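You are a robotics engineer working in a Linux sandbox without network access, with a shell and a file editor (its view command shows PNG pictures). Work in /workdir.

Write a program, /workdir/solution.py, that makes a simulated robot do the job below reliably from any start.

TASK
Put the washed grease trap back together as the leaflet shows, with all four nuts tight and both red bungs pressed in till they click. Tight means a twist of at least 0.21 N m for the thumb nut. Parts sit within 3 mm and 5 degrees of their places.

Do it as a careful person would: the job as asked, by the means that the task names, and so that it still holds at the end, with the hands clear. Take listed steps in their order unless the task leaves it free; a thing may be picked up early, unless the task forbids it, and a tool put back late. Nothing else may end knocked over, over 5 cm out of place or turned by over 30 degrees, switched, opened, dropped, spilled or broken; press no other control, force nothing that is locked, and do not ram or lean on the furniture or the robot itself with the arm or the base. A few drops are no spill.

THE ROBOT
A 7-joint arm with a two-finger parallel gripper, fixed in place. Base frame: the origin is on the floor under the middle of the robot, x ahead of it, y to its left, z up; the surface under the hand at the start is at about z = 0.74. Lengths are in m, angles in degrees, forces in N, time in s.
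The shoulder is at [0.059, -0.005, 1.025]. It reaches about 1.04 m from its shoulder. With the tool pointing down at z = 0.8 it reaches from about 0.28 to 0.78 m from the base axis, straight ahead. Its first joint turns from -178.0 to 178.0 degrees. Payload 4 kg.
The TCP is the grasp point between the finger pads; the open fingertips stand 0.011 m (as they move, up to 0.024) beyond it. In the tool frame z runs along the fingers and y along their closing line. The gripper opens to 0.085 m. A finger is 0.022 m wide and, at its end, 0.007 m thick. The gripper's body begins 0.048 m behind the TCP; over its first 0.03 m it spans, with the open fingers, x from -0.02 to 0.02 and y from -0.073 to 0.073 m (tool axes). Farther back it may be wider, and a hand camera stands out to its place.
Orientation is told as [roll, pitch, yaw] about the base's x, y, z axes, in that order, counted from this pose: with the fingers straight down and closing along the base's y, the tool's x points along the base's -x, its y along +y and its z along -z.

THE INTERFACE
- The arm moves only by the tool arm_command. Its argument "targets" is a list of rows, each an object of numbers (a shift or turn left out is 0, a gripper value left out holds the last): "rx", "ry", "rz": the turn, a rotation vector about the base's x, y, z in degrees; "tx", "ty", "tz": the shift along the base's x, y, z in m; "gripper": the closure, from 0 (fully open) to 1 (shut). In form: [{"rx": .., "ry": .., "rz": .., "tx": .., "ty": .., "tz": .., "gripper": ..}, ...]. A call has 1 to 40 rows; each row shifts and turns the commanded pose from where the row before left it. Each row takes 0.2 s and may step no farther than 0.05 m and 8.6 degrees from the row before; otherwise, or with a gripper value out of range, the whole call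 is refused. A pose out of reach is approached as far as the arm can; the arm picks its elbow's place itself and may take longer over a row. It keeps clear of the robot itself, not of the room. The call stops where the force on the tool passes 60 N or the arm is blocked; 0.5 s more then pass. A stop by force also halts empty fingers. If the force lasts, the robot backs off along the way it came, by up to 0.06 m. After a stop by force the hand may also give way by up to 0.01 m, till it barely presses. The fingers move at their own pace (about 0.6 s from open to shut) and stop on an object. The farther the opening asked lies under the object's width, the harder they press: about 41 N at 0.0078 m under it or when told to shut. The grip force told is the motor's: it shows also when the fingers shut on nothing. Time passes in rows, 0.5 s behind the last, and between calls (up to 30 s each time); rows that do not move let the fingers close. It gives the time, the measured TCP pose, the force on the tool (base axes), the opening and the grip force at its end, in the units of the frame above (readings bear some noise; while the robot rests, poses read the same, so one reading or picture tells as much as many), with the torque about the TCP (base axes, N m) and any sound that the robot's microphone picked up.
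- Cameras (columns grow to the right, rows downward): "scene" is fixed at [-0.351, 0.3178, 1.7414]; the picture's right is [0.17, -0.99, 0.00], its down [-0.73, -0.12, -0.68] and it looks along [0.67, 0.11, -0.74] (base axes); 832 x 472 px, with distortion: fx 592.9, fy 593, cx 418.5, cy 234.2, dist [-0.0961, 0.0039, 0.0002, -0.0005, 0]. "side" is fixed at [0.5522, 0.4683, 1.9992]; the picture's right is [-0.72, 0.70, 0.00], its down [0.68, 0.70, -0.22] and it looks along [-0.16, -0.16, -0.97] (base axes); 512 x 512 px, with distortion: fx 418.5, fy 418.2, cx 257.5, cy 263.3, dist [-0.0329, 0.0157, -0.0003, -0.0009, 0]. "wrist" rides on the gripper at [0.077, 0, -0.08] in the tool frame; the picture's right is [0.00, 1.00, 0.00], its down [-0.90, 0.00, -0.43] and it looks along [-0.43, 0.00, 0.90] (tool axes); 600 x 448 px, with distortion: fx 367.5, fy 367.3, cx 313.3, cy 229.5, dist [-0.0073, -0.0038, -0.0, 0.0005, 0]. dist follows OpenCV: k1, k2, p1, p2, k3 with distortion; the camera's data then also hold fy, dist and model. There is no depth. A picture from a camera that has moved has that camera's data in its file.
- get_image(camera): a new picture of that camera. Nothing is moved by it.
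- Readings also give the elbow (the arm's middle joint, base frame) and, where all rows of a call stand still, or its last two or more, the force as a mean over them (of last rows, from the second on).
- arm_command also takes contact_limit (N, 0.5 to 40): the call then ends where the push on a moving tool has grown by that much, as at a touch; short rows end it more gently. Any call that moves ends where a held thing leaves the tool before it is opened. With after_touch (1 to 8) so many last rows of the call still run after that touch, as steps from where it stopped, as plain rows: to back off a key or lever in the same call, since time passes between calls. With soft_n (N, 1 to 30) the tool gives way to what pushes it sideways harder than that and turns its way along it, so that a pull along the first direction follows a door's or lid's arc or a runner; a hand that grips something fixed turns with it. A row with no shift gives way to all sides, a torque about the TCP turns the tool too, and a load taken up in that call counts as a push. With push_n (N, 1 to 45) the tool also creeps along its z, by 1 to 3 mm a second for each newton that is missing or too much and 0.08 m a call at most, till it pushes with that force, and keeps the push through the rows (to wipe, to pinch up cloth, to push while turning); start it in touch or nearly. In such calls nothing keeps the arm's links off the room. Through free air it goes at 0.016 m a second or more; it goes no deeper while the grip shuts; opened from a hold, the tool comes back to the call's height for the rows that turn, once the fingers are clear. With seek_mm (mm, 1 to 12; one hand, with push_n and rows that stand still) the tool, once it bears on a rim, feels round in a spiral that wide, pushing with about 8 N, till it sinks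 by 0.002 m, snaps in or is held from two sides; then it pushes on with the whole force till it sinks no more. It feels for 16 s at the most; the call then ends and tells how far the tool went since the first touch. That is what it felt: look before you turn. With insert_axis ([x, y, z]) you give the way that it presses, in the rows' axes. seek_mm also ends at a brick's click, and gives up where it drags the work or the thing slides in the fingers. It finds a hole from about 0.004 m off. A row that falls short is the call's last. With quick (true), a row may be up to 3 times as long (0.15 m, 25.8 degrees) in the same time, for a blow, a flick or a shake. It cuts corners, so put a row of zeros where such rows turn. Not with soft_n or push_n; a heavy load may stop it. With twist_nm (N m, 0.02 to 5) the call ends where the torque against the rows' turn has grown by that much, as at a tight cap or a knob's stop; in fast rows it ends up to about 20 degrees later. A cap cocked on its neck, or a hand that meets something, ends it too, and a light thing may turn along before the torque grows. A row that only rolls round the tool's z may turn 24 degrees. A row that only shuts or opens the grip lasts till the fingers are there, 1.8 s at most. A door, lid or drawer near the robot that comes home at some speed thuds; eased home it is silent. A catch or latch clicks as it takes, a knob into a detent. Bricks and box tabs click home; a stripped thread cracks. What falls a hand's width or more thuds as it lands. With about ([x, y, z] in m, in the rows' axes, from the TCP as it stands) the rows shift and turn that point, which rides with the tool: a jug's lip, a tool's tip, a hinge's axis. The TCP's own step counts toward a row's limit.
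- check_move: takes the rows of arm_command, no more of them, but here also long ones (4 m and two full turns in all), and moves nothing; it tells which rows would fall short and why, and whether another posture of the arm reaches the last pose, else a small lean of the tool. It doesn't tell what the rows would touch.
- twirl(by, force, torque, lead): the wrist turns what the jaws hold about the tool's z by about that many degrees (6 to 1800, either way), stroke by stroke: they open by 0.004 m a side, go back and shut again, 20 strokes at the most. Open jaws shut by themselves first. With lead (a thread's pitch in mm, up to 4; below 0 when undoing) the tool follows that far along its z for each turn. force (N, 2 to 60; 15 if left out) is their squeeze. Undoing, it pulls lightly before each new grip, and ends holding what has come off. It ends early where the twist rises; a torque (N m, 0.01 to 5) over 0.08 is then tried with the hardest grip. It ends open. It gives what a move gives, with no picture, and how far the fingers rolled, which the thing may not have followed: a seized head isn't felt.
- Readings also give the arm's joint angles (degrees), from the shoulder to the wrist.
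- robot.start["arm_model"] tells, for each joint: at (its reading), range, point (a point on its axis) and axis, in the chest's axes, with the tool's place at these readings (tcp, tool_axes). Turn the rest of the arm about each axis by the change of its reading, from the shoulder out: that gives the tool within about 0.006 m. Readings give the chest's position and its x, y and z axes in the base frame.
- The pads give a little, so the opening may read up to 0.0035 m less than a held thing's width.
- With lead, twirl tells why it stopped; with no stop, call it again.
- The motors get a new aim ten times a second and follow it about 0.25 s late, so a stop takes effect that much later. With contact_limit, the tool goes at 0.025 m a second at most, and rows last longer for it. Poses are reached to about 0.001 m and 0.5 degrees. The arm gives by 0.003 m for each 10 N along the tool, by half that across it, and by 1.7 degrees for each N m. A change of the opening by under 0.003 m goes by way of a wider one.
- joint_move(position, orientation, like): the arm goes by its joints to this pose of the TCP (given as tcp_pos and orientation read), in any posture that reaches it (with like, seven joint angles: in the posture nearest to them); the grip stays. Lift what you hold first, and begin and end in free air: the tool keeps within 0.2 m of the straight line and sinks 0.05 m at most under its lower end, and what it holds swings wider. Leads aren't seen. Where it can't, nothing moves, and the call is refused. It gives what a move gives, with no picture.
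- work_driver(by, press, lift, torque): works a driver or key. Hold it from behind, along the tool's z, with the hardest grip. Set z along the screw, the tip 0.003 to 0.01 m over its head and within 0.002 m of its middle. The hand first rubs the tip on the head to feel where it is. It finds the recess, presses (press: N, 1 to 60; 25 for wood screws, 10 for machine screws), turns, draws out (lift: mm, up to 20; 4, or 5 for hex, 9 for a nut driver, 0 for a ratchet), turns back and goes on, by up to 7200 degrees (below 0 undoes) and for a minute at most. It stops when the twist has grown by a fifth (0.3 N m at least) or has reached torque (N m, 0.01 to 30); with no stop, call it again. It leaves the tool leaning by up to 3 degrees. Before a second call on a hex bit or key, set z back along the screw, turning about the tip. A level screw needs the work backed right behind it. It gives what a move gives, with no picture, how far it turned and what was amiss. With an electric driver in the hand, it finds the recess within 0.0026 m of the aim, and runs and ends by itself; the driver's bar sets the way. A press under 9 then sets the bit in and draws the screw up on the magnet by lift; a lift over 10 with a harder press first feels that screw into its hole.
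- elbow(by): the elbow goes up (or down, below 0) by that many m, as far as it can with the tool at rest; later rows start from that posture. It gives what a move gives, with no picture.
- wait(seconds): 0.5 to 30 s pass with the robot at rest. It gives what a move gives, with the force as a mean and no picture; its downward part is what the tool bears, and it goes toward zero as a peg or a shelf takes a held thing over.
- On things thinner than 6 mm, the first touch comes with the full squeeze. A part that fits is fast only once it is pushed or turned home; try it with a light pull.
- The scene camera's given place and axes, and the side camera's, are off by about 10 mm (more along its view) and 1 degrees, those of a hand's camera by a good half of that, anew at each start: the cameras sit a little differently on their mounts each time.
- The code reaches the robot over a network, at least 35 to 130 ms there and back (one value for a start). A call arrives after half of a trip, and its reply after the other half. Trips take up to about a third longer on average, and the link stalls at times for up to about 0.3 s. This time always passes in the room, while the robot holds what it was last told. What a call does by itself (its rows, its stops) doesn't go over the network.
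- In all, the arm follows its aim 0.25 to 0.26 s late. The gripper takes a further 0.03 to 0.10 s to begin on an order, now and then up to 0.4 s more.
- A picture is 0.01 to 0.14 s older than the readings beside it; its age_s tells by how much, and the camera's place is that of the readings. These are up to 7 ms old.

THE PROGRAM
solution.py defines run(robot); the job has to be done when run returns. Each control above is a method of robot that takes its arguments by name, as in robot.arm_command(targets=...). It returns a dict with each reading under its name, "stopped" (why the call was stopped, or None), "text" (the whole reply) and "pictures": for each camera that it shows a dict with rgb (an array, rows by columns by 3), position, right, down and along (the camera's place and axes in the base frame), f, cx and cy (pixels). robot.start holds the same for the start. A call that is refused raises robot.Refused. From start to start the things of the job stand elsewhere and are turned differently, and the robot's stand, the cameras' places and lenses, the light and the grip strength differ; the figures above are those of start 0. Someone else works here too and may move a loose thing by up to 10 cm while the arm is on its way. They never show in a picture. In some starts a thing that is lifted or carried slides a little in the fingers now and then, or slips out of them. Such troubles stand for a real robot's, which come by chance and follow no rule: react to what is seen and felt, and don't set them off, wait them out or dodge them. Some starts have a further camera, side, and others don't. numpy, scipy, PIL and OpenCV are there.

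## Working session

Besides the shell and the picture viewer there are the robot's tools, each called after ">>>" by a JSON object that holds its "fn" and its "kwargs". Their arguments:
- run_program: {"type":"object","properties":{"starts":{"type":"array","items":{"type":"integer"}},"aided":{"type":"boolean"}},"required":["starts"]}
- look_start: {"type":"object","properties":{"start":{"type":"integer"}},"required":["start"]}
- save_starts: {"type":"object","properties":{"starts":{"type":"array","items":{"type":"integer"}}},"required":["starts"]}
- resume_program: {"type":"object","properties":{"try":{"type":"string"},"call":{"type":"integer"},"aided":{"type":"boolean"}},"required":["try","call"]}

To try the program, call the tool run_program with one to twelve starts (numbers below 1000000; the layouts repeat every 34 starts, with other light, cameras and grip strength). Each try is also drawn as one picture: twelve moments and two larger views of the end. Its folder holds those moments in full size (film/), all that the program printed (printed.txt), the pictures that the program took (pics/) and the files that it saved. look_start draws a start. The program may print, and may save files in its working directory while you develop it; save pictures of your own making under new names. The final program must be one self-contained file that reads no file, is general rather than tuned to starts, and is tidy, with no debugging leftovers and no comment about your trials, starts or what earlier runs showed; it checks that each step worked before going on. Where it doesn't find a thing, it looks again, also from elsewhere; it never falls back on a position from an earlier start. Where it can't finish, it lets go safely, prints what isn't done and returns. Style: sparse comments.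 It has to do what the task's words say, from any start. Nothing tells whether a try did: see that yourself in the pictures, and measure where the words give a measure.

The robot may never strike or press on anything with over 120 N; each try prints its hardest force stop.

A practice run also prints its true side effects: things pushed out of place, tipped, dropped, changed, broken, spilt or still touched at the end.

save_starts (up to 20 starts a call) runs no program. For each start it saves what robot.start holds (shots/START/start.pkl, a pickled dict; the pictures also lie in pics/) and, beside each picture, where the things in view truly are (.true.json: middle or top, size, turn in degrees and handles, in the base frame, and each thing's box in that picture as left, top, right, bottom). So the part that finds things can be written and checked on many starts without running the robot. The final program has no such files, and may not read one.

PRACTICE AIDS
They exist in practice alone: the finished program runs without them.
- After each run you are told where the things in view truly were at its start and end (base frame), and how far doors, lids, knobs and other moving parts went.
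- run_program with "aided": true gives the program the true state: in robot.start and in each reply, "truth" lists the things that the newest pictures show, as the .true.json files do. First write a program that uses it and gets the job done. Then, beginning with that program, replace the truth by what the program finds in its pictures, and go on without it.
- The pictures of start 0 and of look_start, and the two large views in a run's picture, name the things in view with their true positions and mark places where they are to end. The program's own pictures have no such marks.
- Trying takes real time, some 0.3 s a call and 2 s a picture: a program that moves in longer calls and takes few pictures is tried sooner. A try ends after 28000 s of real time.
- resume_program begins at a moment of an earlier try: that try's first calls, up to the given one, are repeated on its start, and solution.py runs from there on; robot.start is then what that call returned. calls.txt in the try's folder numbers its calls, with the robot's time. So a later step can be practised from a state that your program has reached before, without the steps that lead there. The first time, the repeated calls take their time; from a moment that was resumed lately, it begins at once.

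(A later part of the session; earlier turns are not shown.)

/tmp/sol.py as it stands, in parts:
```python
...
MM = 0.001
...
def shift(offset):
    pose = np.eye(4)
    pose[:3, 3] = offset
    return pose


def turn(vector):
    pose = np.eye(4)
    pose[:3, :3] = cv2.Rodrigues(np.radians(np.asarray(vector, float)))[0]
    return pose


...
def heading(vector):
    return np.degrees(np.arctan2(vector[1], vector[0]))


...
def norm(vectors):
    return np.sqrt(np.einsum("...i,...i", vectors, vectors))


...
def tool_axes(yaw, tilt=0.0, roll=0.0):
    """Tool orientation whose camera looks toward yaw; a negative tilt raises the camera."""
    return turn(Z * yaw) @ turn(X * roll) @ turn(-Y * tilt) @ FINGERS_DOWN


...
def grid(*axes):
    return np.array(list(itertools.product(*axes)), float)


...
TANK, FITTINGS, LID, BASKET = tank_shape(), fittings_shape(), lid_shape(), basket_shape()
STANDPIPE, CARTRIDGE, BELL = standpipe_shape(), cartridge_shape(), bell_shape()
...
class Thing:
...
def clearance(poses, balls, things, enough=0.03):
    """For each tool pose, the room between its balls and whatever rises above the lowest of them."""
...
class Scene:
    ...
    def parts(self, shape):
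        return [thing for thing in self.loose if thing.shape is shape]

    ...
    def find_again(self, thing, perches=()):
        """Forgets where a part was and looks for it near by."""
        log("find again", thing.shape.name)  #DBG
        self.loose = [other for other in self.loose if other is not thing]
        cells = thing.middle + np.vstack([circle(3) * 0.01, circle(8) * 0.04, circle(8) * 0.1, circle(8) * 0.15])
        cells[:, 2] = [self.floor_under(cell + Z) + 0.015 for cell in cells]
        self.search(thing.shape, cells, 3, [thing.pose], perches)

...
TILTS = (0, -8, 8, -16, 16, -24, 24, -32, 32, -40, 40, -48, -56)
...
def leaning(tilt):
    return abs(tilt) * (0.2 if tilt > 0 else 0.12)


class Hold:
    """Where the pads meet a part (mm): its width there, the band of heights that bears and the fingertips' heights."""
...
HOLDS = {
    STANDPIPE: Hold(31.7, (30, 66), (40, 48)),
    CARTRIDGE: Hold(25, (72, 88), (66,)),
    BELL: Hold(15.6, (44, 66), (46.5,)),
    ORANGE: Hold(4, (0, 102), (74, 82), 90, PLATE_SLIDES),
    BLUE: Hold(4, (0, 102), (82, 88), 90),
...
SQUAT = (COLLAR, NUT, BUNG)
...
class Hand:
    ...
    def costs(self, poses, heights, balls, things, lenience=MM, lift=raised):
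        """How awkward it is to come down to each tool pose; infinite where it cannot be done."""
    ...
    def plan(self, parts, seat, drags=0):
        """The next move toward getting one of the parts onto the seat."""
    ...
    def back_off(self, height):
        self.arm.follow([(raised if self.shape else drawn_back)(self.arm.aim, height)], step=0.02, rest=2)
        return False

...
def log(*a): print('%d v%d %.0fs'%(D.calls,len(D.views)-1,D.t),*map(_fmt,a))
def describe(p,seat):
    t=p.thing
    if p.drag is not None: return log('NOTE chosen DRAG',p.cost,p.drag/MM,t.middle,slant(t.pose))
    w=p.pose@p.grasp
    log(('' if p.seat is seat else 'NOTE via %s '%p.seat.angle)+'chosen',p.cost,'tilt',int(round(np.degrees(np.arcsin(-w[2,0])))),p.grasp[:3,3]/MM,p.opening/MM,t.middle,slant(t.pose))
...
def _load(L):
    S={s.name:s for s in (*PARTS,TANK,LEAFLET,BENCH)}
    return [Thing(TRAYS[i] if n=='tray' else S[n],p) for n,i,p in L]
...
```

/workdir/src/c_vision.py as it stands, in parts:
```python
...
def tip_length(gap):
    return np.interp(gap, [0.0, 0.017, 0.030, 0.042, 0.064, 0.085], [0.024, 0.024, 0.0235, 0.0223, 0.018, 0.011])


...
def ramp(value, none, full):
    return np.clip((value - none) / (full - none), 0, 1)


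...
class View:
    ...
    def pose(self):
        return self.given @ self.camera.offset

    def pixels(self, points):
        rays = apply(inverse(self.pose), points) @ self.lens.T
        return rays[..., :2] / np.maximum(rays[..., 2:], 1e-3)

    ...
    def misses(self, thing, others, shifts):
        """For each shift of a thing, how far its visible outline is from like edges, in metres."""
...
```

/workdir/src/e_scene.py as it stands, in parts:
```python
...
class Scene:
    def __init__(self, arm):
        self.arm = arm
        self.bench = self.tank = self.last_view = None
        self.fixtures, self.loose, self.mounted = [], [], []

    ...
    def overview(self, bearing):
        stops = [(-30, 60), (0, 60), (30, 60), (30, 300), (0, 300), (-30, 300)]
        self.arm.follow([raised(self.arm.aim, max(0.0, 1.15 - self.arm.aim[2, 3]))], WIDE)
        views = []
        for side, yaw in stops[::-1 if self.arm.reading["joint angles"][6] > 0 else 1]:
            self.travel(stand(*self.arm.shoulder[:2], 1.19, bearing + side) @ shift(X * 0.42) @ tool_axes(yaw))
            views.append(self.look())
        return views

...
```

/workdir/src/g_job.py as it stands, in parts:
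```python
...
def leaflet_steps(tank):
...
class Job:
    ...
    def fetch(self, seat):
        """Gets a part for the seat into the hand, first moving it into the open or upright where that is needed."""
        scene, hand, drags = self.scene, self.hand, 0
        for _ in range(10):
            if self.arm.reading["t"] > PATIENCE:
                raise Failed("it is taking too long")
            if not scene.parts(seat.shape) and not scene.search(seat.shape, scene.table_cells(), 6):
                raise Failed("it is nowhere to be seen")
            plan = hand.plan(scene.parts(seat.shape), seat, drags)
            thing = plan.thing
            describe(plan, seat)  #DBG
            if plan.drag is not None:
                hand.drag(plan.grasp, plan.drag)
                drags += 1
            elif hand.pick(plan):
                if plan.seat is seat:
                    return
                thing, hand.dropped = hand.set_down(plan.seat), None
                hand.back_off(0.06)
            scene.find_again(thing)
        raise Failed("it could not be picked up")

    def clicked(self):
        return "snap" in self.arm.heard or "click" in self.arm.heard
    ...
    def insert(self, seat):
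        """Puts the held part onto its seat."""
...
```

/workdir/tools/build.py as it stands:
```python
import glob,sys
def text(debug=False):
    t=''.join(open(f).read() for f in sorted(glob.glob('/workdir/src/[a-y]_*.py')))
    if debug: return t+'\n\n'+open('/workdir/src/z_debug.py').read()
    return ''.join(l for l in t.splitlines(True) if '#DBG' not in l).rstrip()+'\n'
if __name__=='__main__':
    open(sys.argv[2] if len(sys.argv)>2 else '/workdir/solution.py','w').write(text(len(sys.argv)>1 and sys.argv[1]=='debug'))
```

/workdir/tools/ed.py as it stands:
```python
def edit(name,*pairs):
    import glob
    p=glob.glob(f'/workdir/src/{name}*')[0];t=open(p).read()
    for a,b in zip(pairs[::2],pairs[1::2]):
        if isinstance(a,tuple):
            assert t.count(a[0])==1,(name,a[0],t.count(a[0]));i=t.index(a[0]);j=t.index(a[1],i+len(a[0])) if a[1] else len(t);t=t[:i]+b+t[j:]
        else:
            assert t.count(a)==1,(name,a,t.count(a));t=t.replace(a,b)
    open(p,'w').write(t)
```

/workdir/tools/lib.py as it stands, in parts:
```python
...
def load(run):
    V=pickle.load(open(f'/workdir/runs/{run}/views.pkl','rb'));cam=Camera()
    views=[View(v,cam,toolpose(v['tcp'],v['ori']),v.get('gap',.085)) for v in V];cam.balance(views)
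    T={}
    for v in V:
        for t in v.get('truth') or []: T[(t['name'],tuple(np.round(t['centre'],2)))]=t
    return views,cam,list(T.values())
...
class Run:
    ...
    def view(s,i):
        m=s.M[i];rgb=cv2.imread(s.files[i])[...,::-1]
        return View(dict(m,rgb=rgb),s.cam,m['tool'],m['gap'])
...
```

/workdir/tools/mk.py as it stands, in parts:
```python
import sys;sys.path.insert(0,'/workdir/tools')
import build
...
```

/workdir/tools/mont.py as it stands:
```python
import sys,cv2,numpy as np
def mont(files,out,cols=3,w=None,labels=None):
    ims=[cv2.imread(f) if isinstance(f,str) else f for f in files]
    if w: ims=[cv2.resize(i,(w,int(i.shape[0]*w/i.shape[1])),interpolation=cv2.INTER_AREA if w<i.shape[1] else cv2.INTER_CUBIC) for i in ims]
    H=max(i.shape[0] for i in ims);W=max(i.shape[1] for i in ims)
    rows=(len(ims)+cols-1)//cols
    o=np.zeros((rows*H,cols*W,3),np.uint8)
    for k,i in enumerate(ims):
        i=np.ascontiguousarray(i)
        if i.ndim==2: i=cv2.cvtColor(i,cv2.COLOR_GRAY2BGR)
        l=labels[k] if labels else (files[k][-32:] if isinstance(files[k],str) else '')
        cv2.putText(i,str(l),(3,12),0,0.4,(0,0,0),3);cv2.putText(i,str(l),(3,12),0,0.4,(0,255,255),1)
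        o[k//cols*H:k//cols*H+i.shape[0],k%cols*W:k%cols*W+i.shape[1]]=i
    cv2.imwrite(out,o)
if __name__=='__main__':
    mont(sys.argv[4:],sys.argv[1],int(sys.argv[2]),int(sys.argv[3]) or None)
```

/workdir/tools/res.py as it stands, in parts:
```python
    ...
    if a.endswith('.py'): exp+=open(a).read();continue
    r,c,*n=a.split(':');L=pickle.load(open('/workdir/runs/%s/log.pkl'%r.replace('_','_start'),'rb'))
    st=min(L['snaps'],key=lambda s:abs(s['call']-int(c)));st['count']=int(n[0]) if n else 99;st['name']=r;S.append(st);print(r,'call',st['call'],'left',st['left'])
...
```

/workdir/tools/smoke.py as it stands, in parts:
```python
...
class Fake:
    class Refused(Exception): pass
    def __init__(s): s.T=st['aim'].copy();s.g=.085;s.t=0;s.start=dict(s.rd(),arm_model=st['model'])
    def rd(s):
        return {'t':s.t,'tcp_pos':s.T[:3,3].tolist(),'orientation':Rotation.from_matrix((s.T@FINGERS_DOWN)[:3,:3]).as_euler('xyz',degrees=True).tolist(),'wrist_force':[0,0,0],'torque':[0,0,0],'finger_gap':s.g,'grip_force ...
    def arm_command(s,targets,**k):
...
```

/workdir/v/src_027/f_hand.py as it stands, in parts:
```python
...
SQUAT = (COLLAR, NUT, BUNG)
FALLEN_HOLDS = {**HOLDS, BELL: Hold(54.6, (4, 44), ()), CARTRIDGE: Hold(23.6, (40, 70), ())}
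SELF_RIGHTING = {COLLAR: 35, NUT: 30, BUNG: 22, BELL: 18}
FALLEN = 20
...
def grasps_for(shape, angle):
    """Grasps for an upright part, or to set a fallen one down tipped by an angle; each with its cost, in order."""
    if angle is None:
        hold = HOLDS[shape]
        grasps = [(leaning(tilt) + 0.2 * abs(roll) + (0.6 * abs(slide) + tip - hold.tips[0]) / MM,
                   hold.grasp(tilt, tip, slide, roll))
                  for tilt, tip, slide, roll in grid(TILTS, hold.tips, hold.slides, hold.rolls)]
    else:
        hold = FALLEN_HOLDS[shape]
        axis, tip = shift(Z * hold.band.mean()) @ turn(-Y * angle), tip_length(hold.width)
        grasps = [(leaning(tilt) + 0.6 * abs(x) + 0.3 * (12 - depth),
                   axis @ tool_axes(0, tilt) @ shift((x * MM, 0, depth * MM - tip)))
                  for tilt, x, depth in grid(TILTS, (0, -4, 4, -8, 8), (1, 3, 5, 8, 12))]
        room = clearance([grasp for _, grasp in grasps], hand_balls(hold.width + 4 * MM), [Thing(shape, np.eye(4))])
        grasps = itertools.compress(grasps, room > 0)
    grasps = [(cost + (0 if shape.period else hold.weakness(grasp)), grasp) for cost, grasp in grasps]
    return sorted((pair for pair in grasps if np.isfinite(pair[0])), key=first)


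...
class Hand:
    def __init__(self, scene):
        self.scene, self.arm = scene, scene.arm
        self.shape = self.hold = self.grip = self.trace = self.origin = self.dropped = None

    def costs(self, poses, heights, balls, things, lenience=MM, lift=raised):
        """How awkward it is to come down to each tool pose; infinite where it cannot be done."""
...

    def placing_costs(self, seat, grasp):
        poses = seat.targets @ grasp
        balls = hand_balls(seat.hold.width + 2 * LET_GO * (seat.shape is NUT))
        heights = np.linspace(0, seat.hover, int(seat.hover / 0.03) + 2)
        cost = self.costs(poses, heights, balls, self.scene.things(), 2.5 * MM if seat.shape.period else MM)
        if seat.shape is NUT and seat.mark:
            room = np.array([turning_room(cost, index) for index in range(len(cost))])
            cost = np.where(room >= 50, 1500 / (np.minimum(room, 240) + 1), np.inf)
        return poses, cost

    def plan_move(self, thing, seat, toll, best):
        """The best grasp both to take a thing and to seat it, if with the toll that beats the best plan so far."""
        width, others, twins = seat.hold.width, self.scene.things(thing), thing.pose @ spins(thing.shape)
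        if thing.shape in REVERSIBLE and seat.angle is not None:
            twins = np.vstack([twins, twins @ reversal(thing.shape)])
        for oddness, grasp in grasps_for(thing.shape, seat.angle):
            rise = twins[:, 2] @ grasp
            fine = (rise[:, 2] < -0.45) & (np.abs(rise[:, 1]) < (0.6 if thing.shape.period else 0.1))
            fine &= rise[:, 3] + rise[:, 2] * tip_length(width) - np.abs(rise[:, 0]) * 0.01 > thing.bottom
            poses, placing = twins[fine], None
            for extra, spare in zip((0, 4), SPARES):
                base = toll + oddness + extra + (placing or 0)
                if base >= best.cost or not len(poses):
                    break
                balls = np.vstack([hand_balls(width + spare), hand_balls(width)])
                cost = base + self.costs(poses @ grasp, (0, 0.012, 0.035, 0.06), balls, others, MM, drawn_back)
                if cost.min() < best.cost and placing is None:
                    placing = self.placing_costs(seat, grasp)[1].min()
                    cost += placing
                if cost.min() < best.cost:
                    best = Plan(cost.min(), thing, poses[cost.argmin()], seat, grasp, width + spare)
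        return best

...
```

View /workdir/v/a.png

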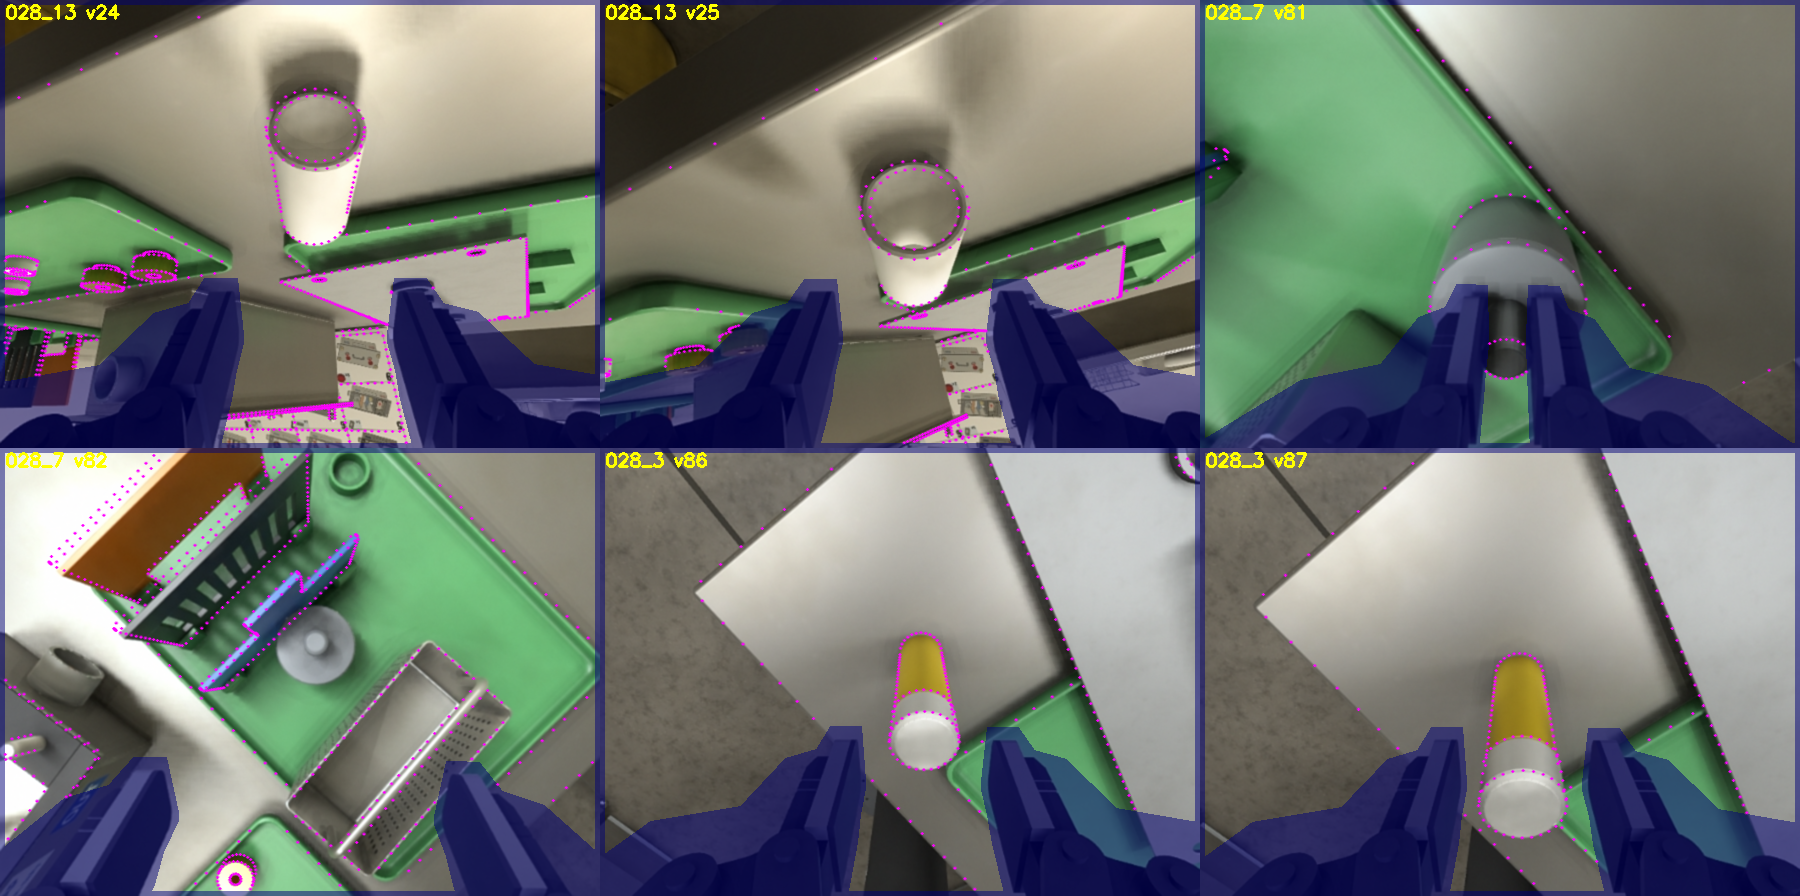

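```bash
cd /workdir; sed -n '/^BENCH/,/^$/p;/def bench/,/^$/p' src/b_shapes.py | head -30; grep -n -A14 'def resting\|def reversal' src/b_shapes.py | head -40; for x in 0 2 4 9 12 18; do grep -B1 'cannot get at it None' runs/028_start$x/printed.txt | grep likeliest | awk -v x=$x 'NR%2{print x,$2,$5,$7,$8,$9,$10,$11,$13,$14,$15,$16}'; done
```

```text
def bench_shape():
    """The table, from the middle of its front edge, with the wall at its right."""
    shape = Shape("bench", 0, 360)
    shape.line((0, -600, 0), (0, 600, 0), step=15)
    for y in (-600, 600):
        shape.line((0, y, 0), (450, y, 0), step=15)
    shape.block(400, 600, -40, 0, x=400)
    shape.block(1000, 100, -700, 1500, x=400, y=-700)
    return shape

BENCH, LEAFLET, FINGERTIPS = bench_shape(), leaflet_shape(), fingertips_shape()
RULE, STUD, PORT = marks()
TRAYS = [tray_shape(hy) for hy in (125.5, 115, 62.8)]
TANK, FITTINGS, LID, BASKET = tank_shape(), fittings_shape(), lid_shape(), basket_shape()
STANDPIPE, CARTRIDGE, BELL = standpipe_shape(), cartridge_shape(), bell_shape()
COLLAR, NUT, BUNG = collar_shape(), nut_shape(), bung_shape()
ORANGE = baffle_shape("orange", [(71, 102), (71, 0), (47, 0), (47, 32)])
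BLUE = baffle_shape("blue", [(20, 102), (20, 60), (71, 60), (71, 0)])
BLACK = baffle_shape("black", [(71, 102), (71, 0)])

336:def reversal(shape):
337-    return swing(Z * shape.height / 2, X * 180)
338-
339-
340:def resting(shape, angle):
341-    """The pose of a part that is tipped by an angle and touches the floor, its middle over the origin."""
342-    pose = turn(Y * angle) @ shift(-Z * shape.height / 2)
343-    return raised(pose, -Thing(shape, pose).bottom)
344-
345-
0 v18 standpipe 0.867 [0.516 -0.075 0.756] 88.7 -0.2 0.2 0.5 t90>
2 v73 cartridge 0.792 [0.653 0.426 0.783] 0.000 0.1 0.0 -1.1 t0>
2 v85 bell 0.487 [0.896 0.197 0.768] 90 0.0 -0.3 0.2 t90>
4 v18 standpipe 0.662 [0.544 0.445 0.755] 89.8 0.8 0.6 -0.6 t90>
9 v16 standpipe 0.788 [0.797 0.189 0.76] 89.3 0.4 -0.5 1.0 t90>
9 v24 cartridge 0.654 [0.788 -0.054 0.755] 93.2 0.2 2.3 2.6 t90>
12 v40 cartridge 0.697 [0.558 0.181 0.756] 90.5 -0.7 1.0 0.1 t90>
18 v39 cartridge 0.666 [0.732 0.26 0.761] 95.4 1.3 -1.5 4.7 t90>
18 v51 bell 0.643 [0.606 0.441 0.768] 133 0.2 -1.2 1.1 t132>
```

```bash
cd /workdir; python3 - <<'EOF'
import sys;sys.path.insert(0,'tools')
from lib import *
ims=[]
for s,v,p in [(0,18,(.516,-.075,.756)),(2,73,(.653,.426,.783)),(2,85,(.896,.197,.768)),(4,18,(.544,.445,.755)),(9,16,(.797,.189,.76)),(9,24,(.788,-.054,.755)),(12,40,(.558,.181,.756)),(18,39,(.732,.26,.761)),(18,51,(.606,.441,.768))]:
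    R=Run('028_start%d'%s);V=R.view(v);c=V.pixels(np.array(p)).astype(int);im=cv2.copyMakeBorder(V.rgb[...,::-1].astype(np.uint8),160,160,160,160,0)[c[1]:c[1]+320,c[0]:c[0]+320].copy()
    cv2.putText(im,str(s),(5,20),0,.7,(0,255,255),2);ims.append(im)
ims.append(ims[0]*0);cv2.imwrite('v/a.png',np.vstack([np.hstack(ims[:5]),np.hstack(ims[5:])]))
EOF
```

```text
(no output)
```

View /workdir/v/a.png

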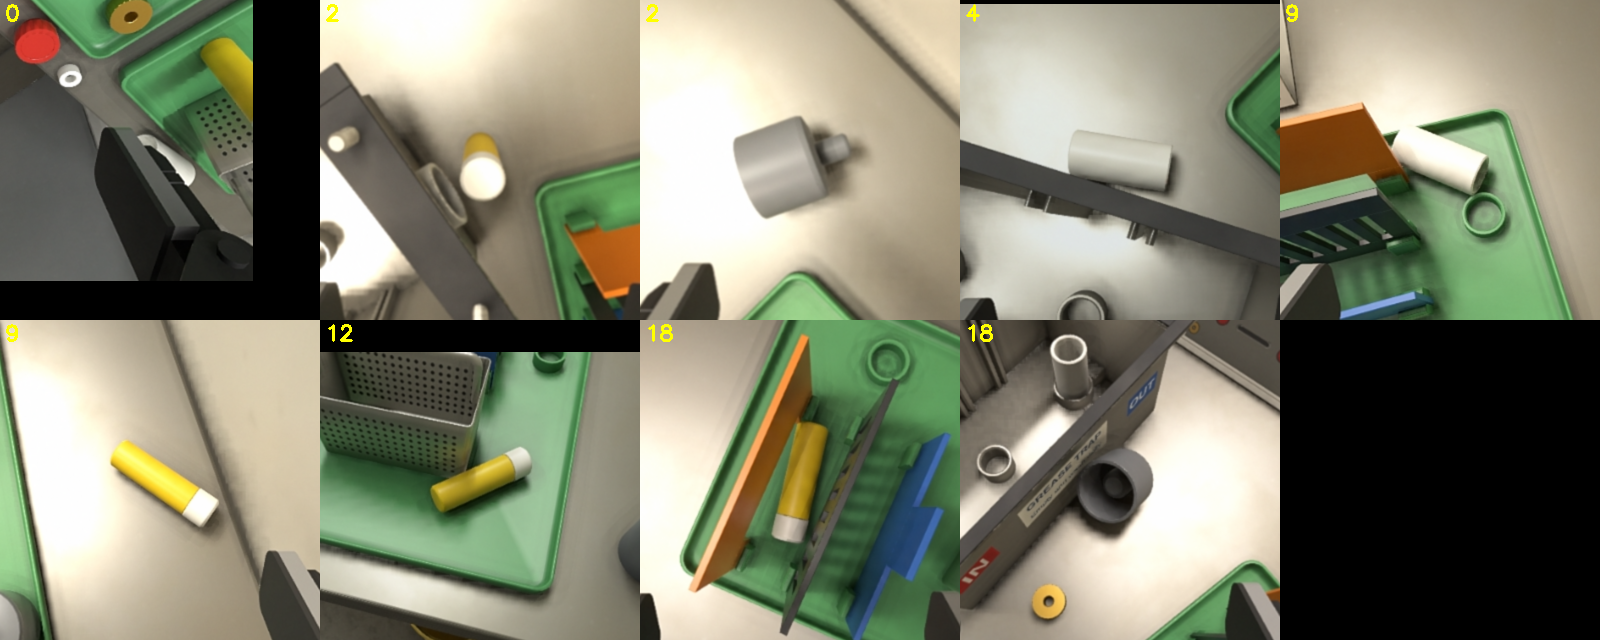

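```bash
cd /workdir; python3 - <<'EOF'
import sys;sys.path.insert(0,'tools')
from ed import edit
edit('f_','''FALLEN_HOLDS = {**HOLDS, BELL: Hold(54.6, (4, 44), ()), CARTRIDGE: Hold(23.6, (40, 70), ())}
''','''FALLEN_HOLDS = {**HOLDS, BELL: Hold(54.6, (4, 44), ()), CARTRIDGE: Hold(23.6, (2, 70), ()),
                STANDPIPE: Hold(31.7, (2, 66), ())}
''',('''        axis, tip = shift(Z * hold.band.mean()) @ turn(-Y * angle), tip_length(hold.width)''','''        room = clearance([grasp'''),
'''        highest, tip = max(hold.band.mean(), hold.band[1] - 0.016), tip_length(hold.width)
        grasps = [(leaning(tilt) + 0.6 * abs(x) + 0.3 * (12 - depth) + 300 * (highest - height),
                   shift(Z * height) @ turn(-Y * angle) @ tool_axes(0, tilt) @ shift((x * MM, 0, depth * MM - tip)))
                  for tilt, x, depth, height in grid(TILTS, (0, -4, 4, -8, 8)[:5 if shape in SQUAT else 1],
                                                     (1, 3, 5, 8, 12), np.arange(highest, hold.band[0], -0.01))]
''','''            fine = (rise[:, 2] < -0.45) & (np.abs(rise[:, 1]) < (0.6 if thing.shape.period else 0.1))
''','''            fine = (rise[:, 2] < -0.45) & (np.abs(rise[:, 1]) < 0.6)
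''','''            poses, placing = twins[fine], None
''','''            poses, skew, placing = twins[fine], 20 * np.abs(rise[fine, 1]) * (not thing.shape.period), None
''','''                cost = base + self.costs(poses @ grasp, (0, 0.012, 0.035, 0.06), balls, others, MM, drawn_back)
''','''                cost = self.costs(poses @ grasp, (0, 0.012, 0.035, 0.06), balls, others, MM, drawn_back)
                cost += base + skew + self.distrust(poses @ grasp)
''','''    def placing_costs(self, seat, grasp):
''','''    def distrust(self, poses):
        """The cost of being like a grasp that has just failed."""
        return sum(12 * ramp(norm(poses[:, :3, 0] - miss[:3, 0]) + 20 * norm(poses[:, :3, 3] - miss[:3, 3]), 0.9, 0.2)
                   for miss in self.misses)

    def placing_costs(self, seat, grasp):
''','''        self.shape = self.hold = self.grip = self.trace = self.origin = self.dropped = None
''','''        self.shape = self.hold = self.grip = self.trace = self.origin = self.dropped = None
        self.misses = []
''')
edit('g_','''                hand.back_off(0.06)
            scene.find_again(thing)
''','''                hand.back_off(0.06)
            else:
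                hand.misses.append(plan.pose @ plan.grasp)
            scene.find_again(thing)
''')
EOF
cat > tools/offcase.py <<'EOF'
# usage: offcase.py RUN_start:snap:SHAPE ... plans the next move for that shape in a logged scene
import sys,pickle,time;sys.path.insert(0,'/workdir/tools')
import build
exec(compile(build.text(True),'sol','exec'))
for a in sys.argv[1:]:
    r,k,n=a.split(':');st=pickle.load(open('/workdir/runs/%s/log.pkl'%r.replace('_','_start'),'rb'))['snaps'][int(k)]
    class R: start={'arm_model':st['model'],'chest position':[0,0,1.025],'tcp_pos':[.4,.3,1.1],'orientation':[0,0,180],'finger_gap':.085,'wrist_force':[0,0,0],'joint angles':[0]*7}
    job=Job(R);s=job.scene;s.tank=Thing(TANK,st['tank']);s.fixtures,s.loose,s.mounted=(_load(st[k]) for k in ('fixtures','loose','mounted'));s.bench=s.fixtures[0];job.arm.facing=heading(s.bench.pose[:,0])
    sh=globals()[n];seat=next(x for x in leaflet_steps(s.tank) if x.shape is sh);t=time.time();print(a,end=' ')
    try: describe(job.hand.plan(s.parts(sh),seat),seat)
    except Failed as f: print(f)
    print('   t',round(time.time()-t))
EOF
export OMP_NUM_THREADS=1 OPENBLAS_NUM_THREADS=1
(python3 tools/offcase.py 028_0:1:STANDPIPE 028_2:2:CARTRIDGE 028_2:3:BELL 028_3:3:BELL 028_4:1:STANDPIPE > /tmp/a1 2>&1 & python3 tools/offcase.py 028_9:1:STANDPIPE 028_9:2:CARTRIDGE 028_12:2:CARTRIDGE 028_18:2:CARTRIDGE 028_18:3:BELL > /tmp/a2 2>&1; wait); cat /tmp/a1 /tmp/a2 | tr -d '\n' | sed 's/028_/\n/g'
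```

```text
0:1:STANDPIPE 0 v-1 0s NOTE via 0.0 chosen 44.9 tilt 30 [18.5 0.000 62.5] 49.7 [0.516 -0.075 0.756] 88.4   t 4
2:2:CARTRIDGE the hand cannot get at it   t 1
2:3:BELL 0 v-1 0s NOTE via -18.0 chosen 51.6 tilt 13 [14.3 0.000 22.1] 72.6 [0.897 0.197 0.767] 90.1   t 1
3:3:BELL 0 v-1 0s NOTE via 90.0 chosen 95 tilt -1 [-16.8 0.000 8] 61.6 [0.658 0.109 0.773] 90.9   t 17
4:1:STANDPIPE 0 v-1 0s NOTE via 90.0 chosen 124 tilt -15 [-21.5 0.000 16.2] 38.7 [0.543 0.445 0.755] 89   t 37
9:1:STANDPIPE 0 v-1 0s NOTE via 0.0 chosen 35.6 tilt 33 [18.5 0.000 52.5] 49.7 [0.798 0.19 0.76] 89.8   t 3
9:2:CARTRIDGE 0 v-1 0s NOTE via 90.0 chosen 83.9 tilt 4 [-18.7 0.000 54] 41.6 [0.788 -0.055 0.753] 85.7   t 5
12:2:CARTRIDGE the hand cannot get at it   t 16
18:2:CARTRIDGE the hand cannot get at it   t 17
18:3:BELL the hand cannot get at it   t 20
```

```bash
cd /workdir; sed -i 's/CARTRIDGE: Hold(23.6, (2, 70), ())/CARTRIDGE: Hold(24.2, (2, 82), ())/' src/f_hand.py; tools/t.sh 028_27 116 118 | cut -c1-190; tools/t.sh 028_1 216 217 | cut -c1-190;  tools/t.sh 028_20 65 66 | cut -c1-190; tools/t.sh 028_1 177 181 | cut -c1-190;  tools/t.sh 028_27 70 72 | cut -c1-190; tools/t.sh 028_12 184 189 | cut -c1-190; tools/t.sh 028_4 232 236 | cut -c1-190; python3 tools/smoke.py 028_27 1 "
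print(a.posture(a.aim), a.wrist(a.aim), lean_and_spin(a.aim))
g=stand(.4,.3,1.0,45)@tool_axes(180)
for c in s.routes(g):
    path=np.array([p for x,y in zip(c,c[1:]) if not np.allclose(x,y) for p in (*a.blend(x,y),y)]);b=a.posture(path)[1];print(b.min().round(),b.max().round(),clearance(path,hand_balls(.05),s.things()).min().round(3),end='; ')"
```

```text
117 293.1 n5 {c: 4} p[0.0517,0.5166,0.7759] miss[ 0.5 -1.9 10.6] [-6.1 -3.4 0.1] F[-0.2 -0.3 0.4] T[0.01,-0.02,0.05] g50.4/0 j[126 53 19 129 136 40 -59] ROW 3 touch
118 295.1 n7 p[0.0744,0.4778,0.8465] miss[ 0.6 -0.2 0.6] [ 0.2 -0.1 0.1] F[ 0.04 -0.31 0.37] T[0.02,-0.02,0.02] g50.4/0 j[128 40 23 138 137 38 -53] 
216 472.0 n1 {c: 9} p[0.3471,0.4847,0.7813] miss[ 0.1 -0.2 0.4] [-0.1 0.1 0.1] F[-0.8 0.1 0.9] T[0.01,0.01,0.0] g24.0/22 j[ 45 74 -13 38 -8 96 -53] 
217 473.2 n3 p[0.3473,0.4847,0.8209] miss[ 0.3 -0.2 -0. ] [-0.1 0.1 0.1] F[-0.2 0.1 -0.3] T[0.01,-0.02,-0.01] g24.0/23 j[ 45 71 -14 37 -8 100 -54] 
65 149.6 n3 p[0.7271,0.2659,0.826] miss[1.2 2.5 0.5] [-1.1 -0.1 0.5] F[-1.3 0.7 -0.6] T[0.0,-0.01,0.04] g31.0/17 j[ 4 81 -50 16 19 90 0] 
179 390.1 n40 p[0.4449,0.133,1.0114] miss[-81.7 159.9 -35.7] [ 2.5 -0.4 105.9] F[ 0.1 -0.1 -0.5] T[0.0,-0.01,-0.01] g85.4/0 j[ 64 70 126 98 119 -118 -176] 
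180 390.9 n5 p[0.4428,0.1316,1.0201] miss[ -2.1 -1.4 -129.9] [ 0.1 -0.1 0.5] F[0.4 0. 0.6] T[0.03,-0.01,-0.03] g85.4/0 j[ 64 68 126 97 120 -118 -175] 
181 391.7 n18 p[0.4437,0.1309,1.0202] miss[-82.9 157.8 -26.9] [ 2.6 -0.6 105.9] F[0.4 0. 0.4] T[0.0,-0.01,-0.02] g85.4/0 j[ 63 68 126 97 120 -118 -176] 
71 160.3 n9 p[0.0136,0.4262,0.8999] miss[0.8 4.5 2.1] [-0.9 1.3 -1.7] F[-0.5 0.1 -0.6] T[0.02,0.0,-0.01] g85.2/0 j[ 83 35 -54 132 92 67 -146] 
72 162.7 n9 p[0.013,0.4265,1.1515] miss[-0.6 0.3 1.5] [-0.3 0.2 -0.1] F[-0.3 1.1 -1.3] T[-0.03,0.03,0.0] g85.2/0 j[ 53 34 -109 103 74 101 -104] 
185 352.4 n4 {c: 4} p[0.6199,0.0511,0.8048] miss[-0.1 -0.8 0.5] [-0.3 0. 0.2] F[-0.05 -0.15 0.09] T[-0.02,0.01,-0.04] g72.9/0 j[-57 75 -58 109 -34 5 -71] 
187 354.7 n4 {c: 4} p[0.6182,0.0515,0.7788] miss[ 2.3 -4.3 4.5] [-0.7 -0.5 -0.4] F[ 0.23 0.03 -0.27] T[0.0,0.0,0.02] g72.9/0 j[-57 79 -58 108 -33 3 -69] 
189 356.1 n4 {c: 4} p[0.6146,0.0481,0.7718] miss[-2.2 -6.7 -2.1] [-6.7 -6.1 -0.8] F[-0.3 0.8 -0.5] T[0.02,-0.01,0.02] g72.9/0 j[-57 79 -56 107 -35 8 -71] ROW 2: the arm was blocked (upper ar
232 511.1 n25 p[0.5719,-0.0622,0.8274] miss[-0.5 0.3 0.2] [-0.1 0.3 -0. ] F[ 0.15 0.12 -0.17] T[-0.04,-0.04,-0.03] g41.5/0 j[ -54 50 -44 104 1 27 -102] 
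234 513.4 n4 {c: 4} p[0.5734,-0.0662,0.7996] miss[-2. 0.1 2.3] [-0. -0.1 0. ] F[-0.04 -0.15 0.18] T[-0.02,0.02,-0.01] g41.5/0 j[ -51 54 -42 99 0 31 -102] 
236 515.3 n4 {c: 4} p[0.5608,-0.0564,0.7983] miss[-15. 9.6 31.7] [-5.3 -6.2 0.4] F[0.3 0.2 0.7] T[0.0,-0.04,0.0] g41.5/0 j[ -51 54 -42 101 0 30 -103] ROW 1: the arm was blocked (forearm on s
(np.float64(0.28842131282859385), np.float64(-48.446245451094214), np.float64(-39.127942167313634)) [-0.10492905  0.26822308  0.01526849] (array([ 44.50639849, -25.25757578,   0.        ]), np.float64(16.656931123014875))
-44.0 70.0 0.03; -47.0 70.0 0.03; -46.0 70.0 0.03; -45.0 70.0 0.03; -46.0 70.0 0.03; -45.0 78.0 0.03; -46.0 89.0 0.03; -46.0 102.0 0.03; -45.0 118.0 0.03; -47.0 70.0 0.022; -46.0 70.0 0.03; -45.0 70.0 0.03; -46.0 71.0 0.03; -45.0 79.0 0.03; -46.0 90.0 0.03; -46.0 103.0 0.03; -45.0 120.0 0.03; time 0.10214471817016602
```

```bash
cd /workdir; wc -l src/*.py; ls
```

```text
    97 src/a_core.py
   345 src/b_shapes.py
   413 src/c_vision.py
   242 src/d_arm.py
   437 src/e_scene.py
   485 src/f_hand.py
   290 src/g_job.py
    63 src/z_debug.py
  2372 total
pics
runs
shots
solution.py
src
start0
tools
v
```

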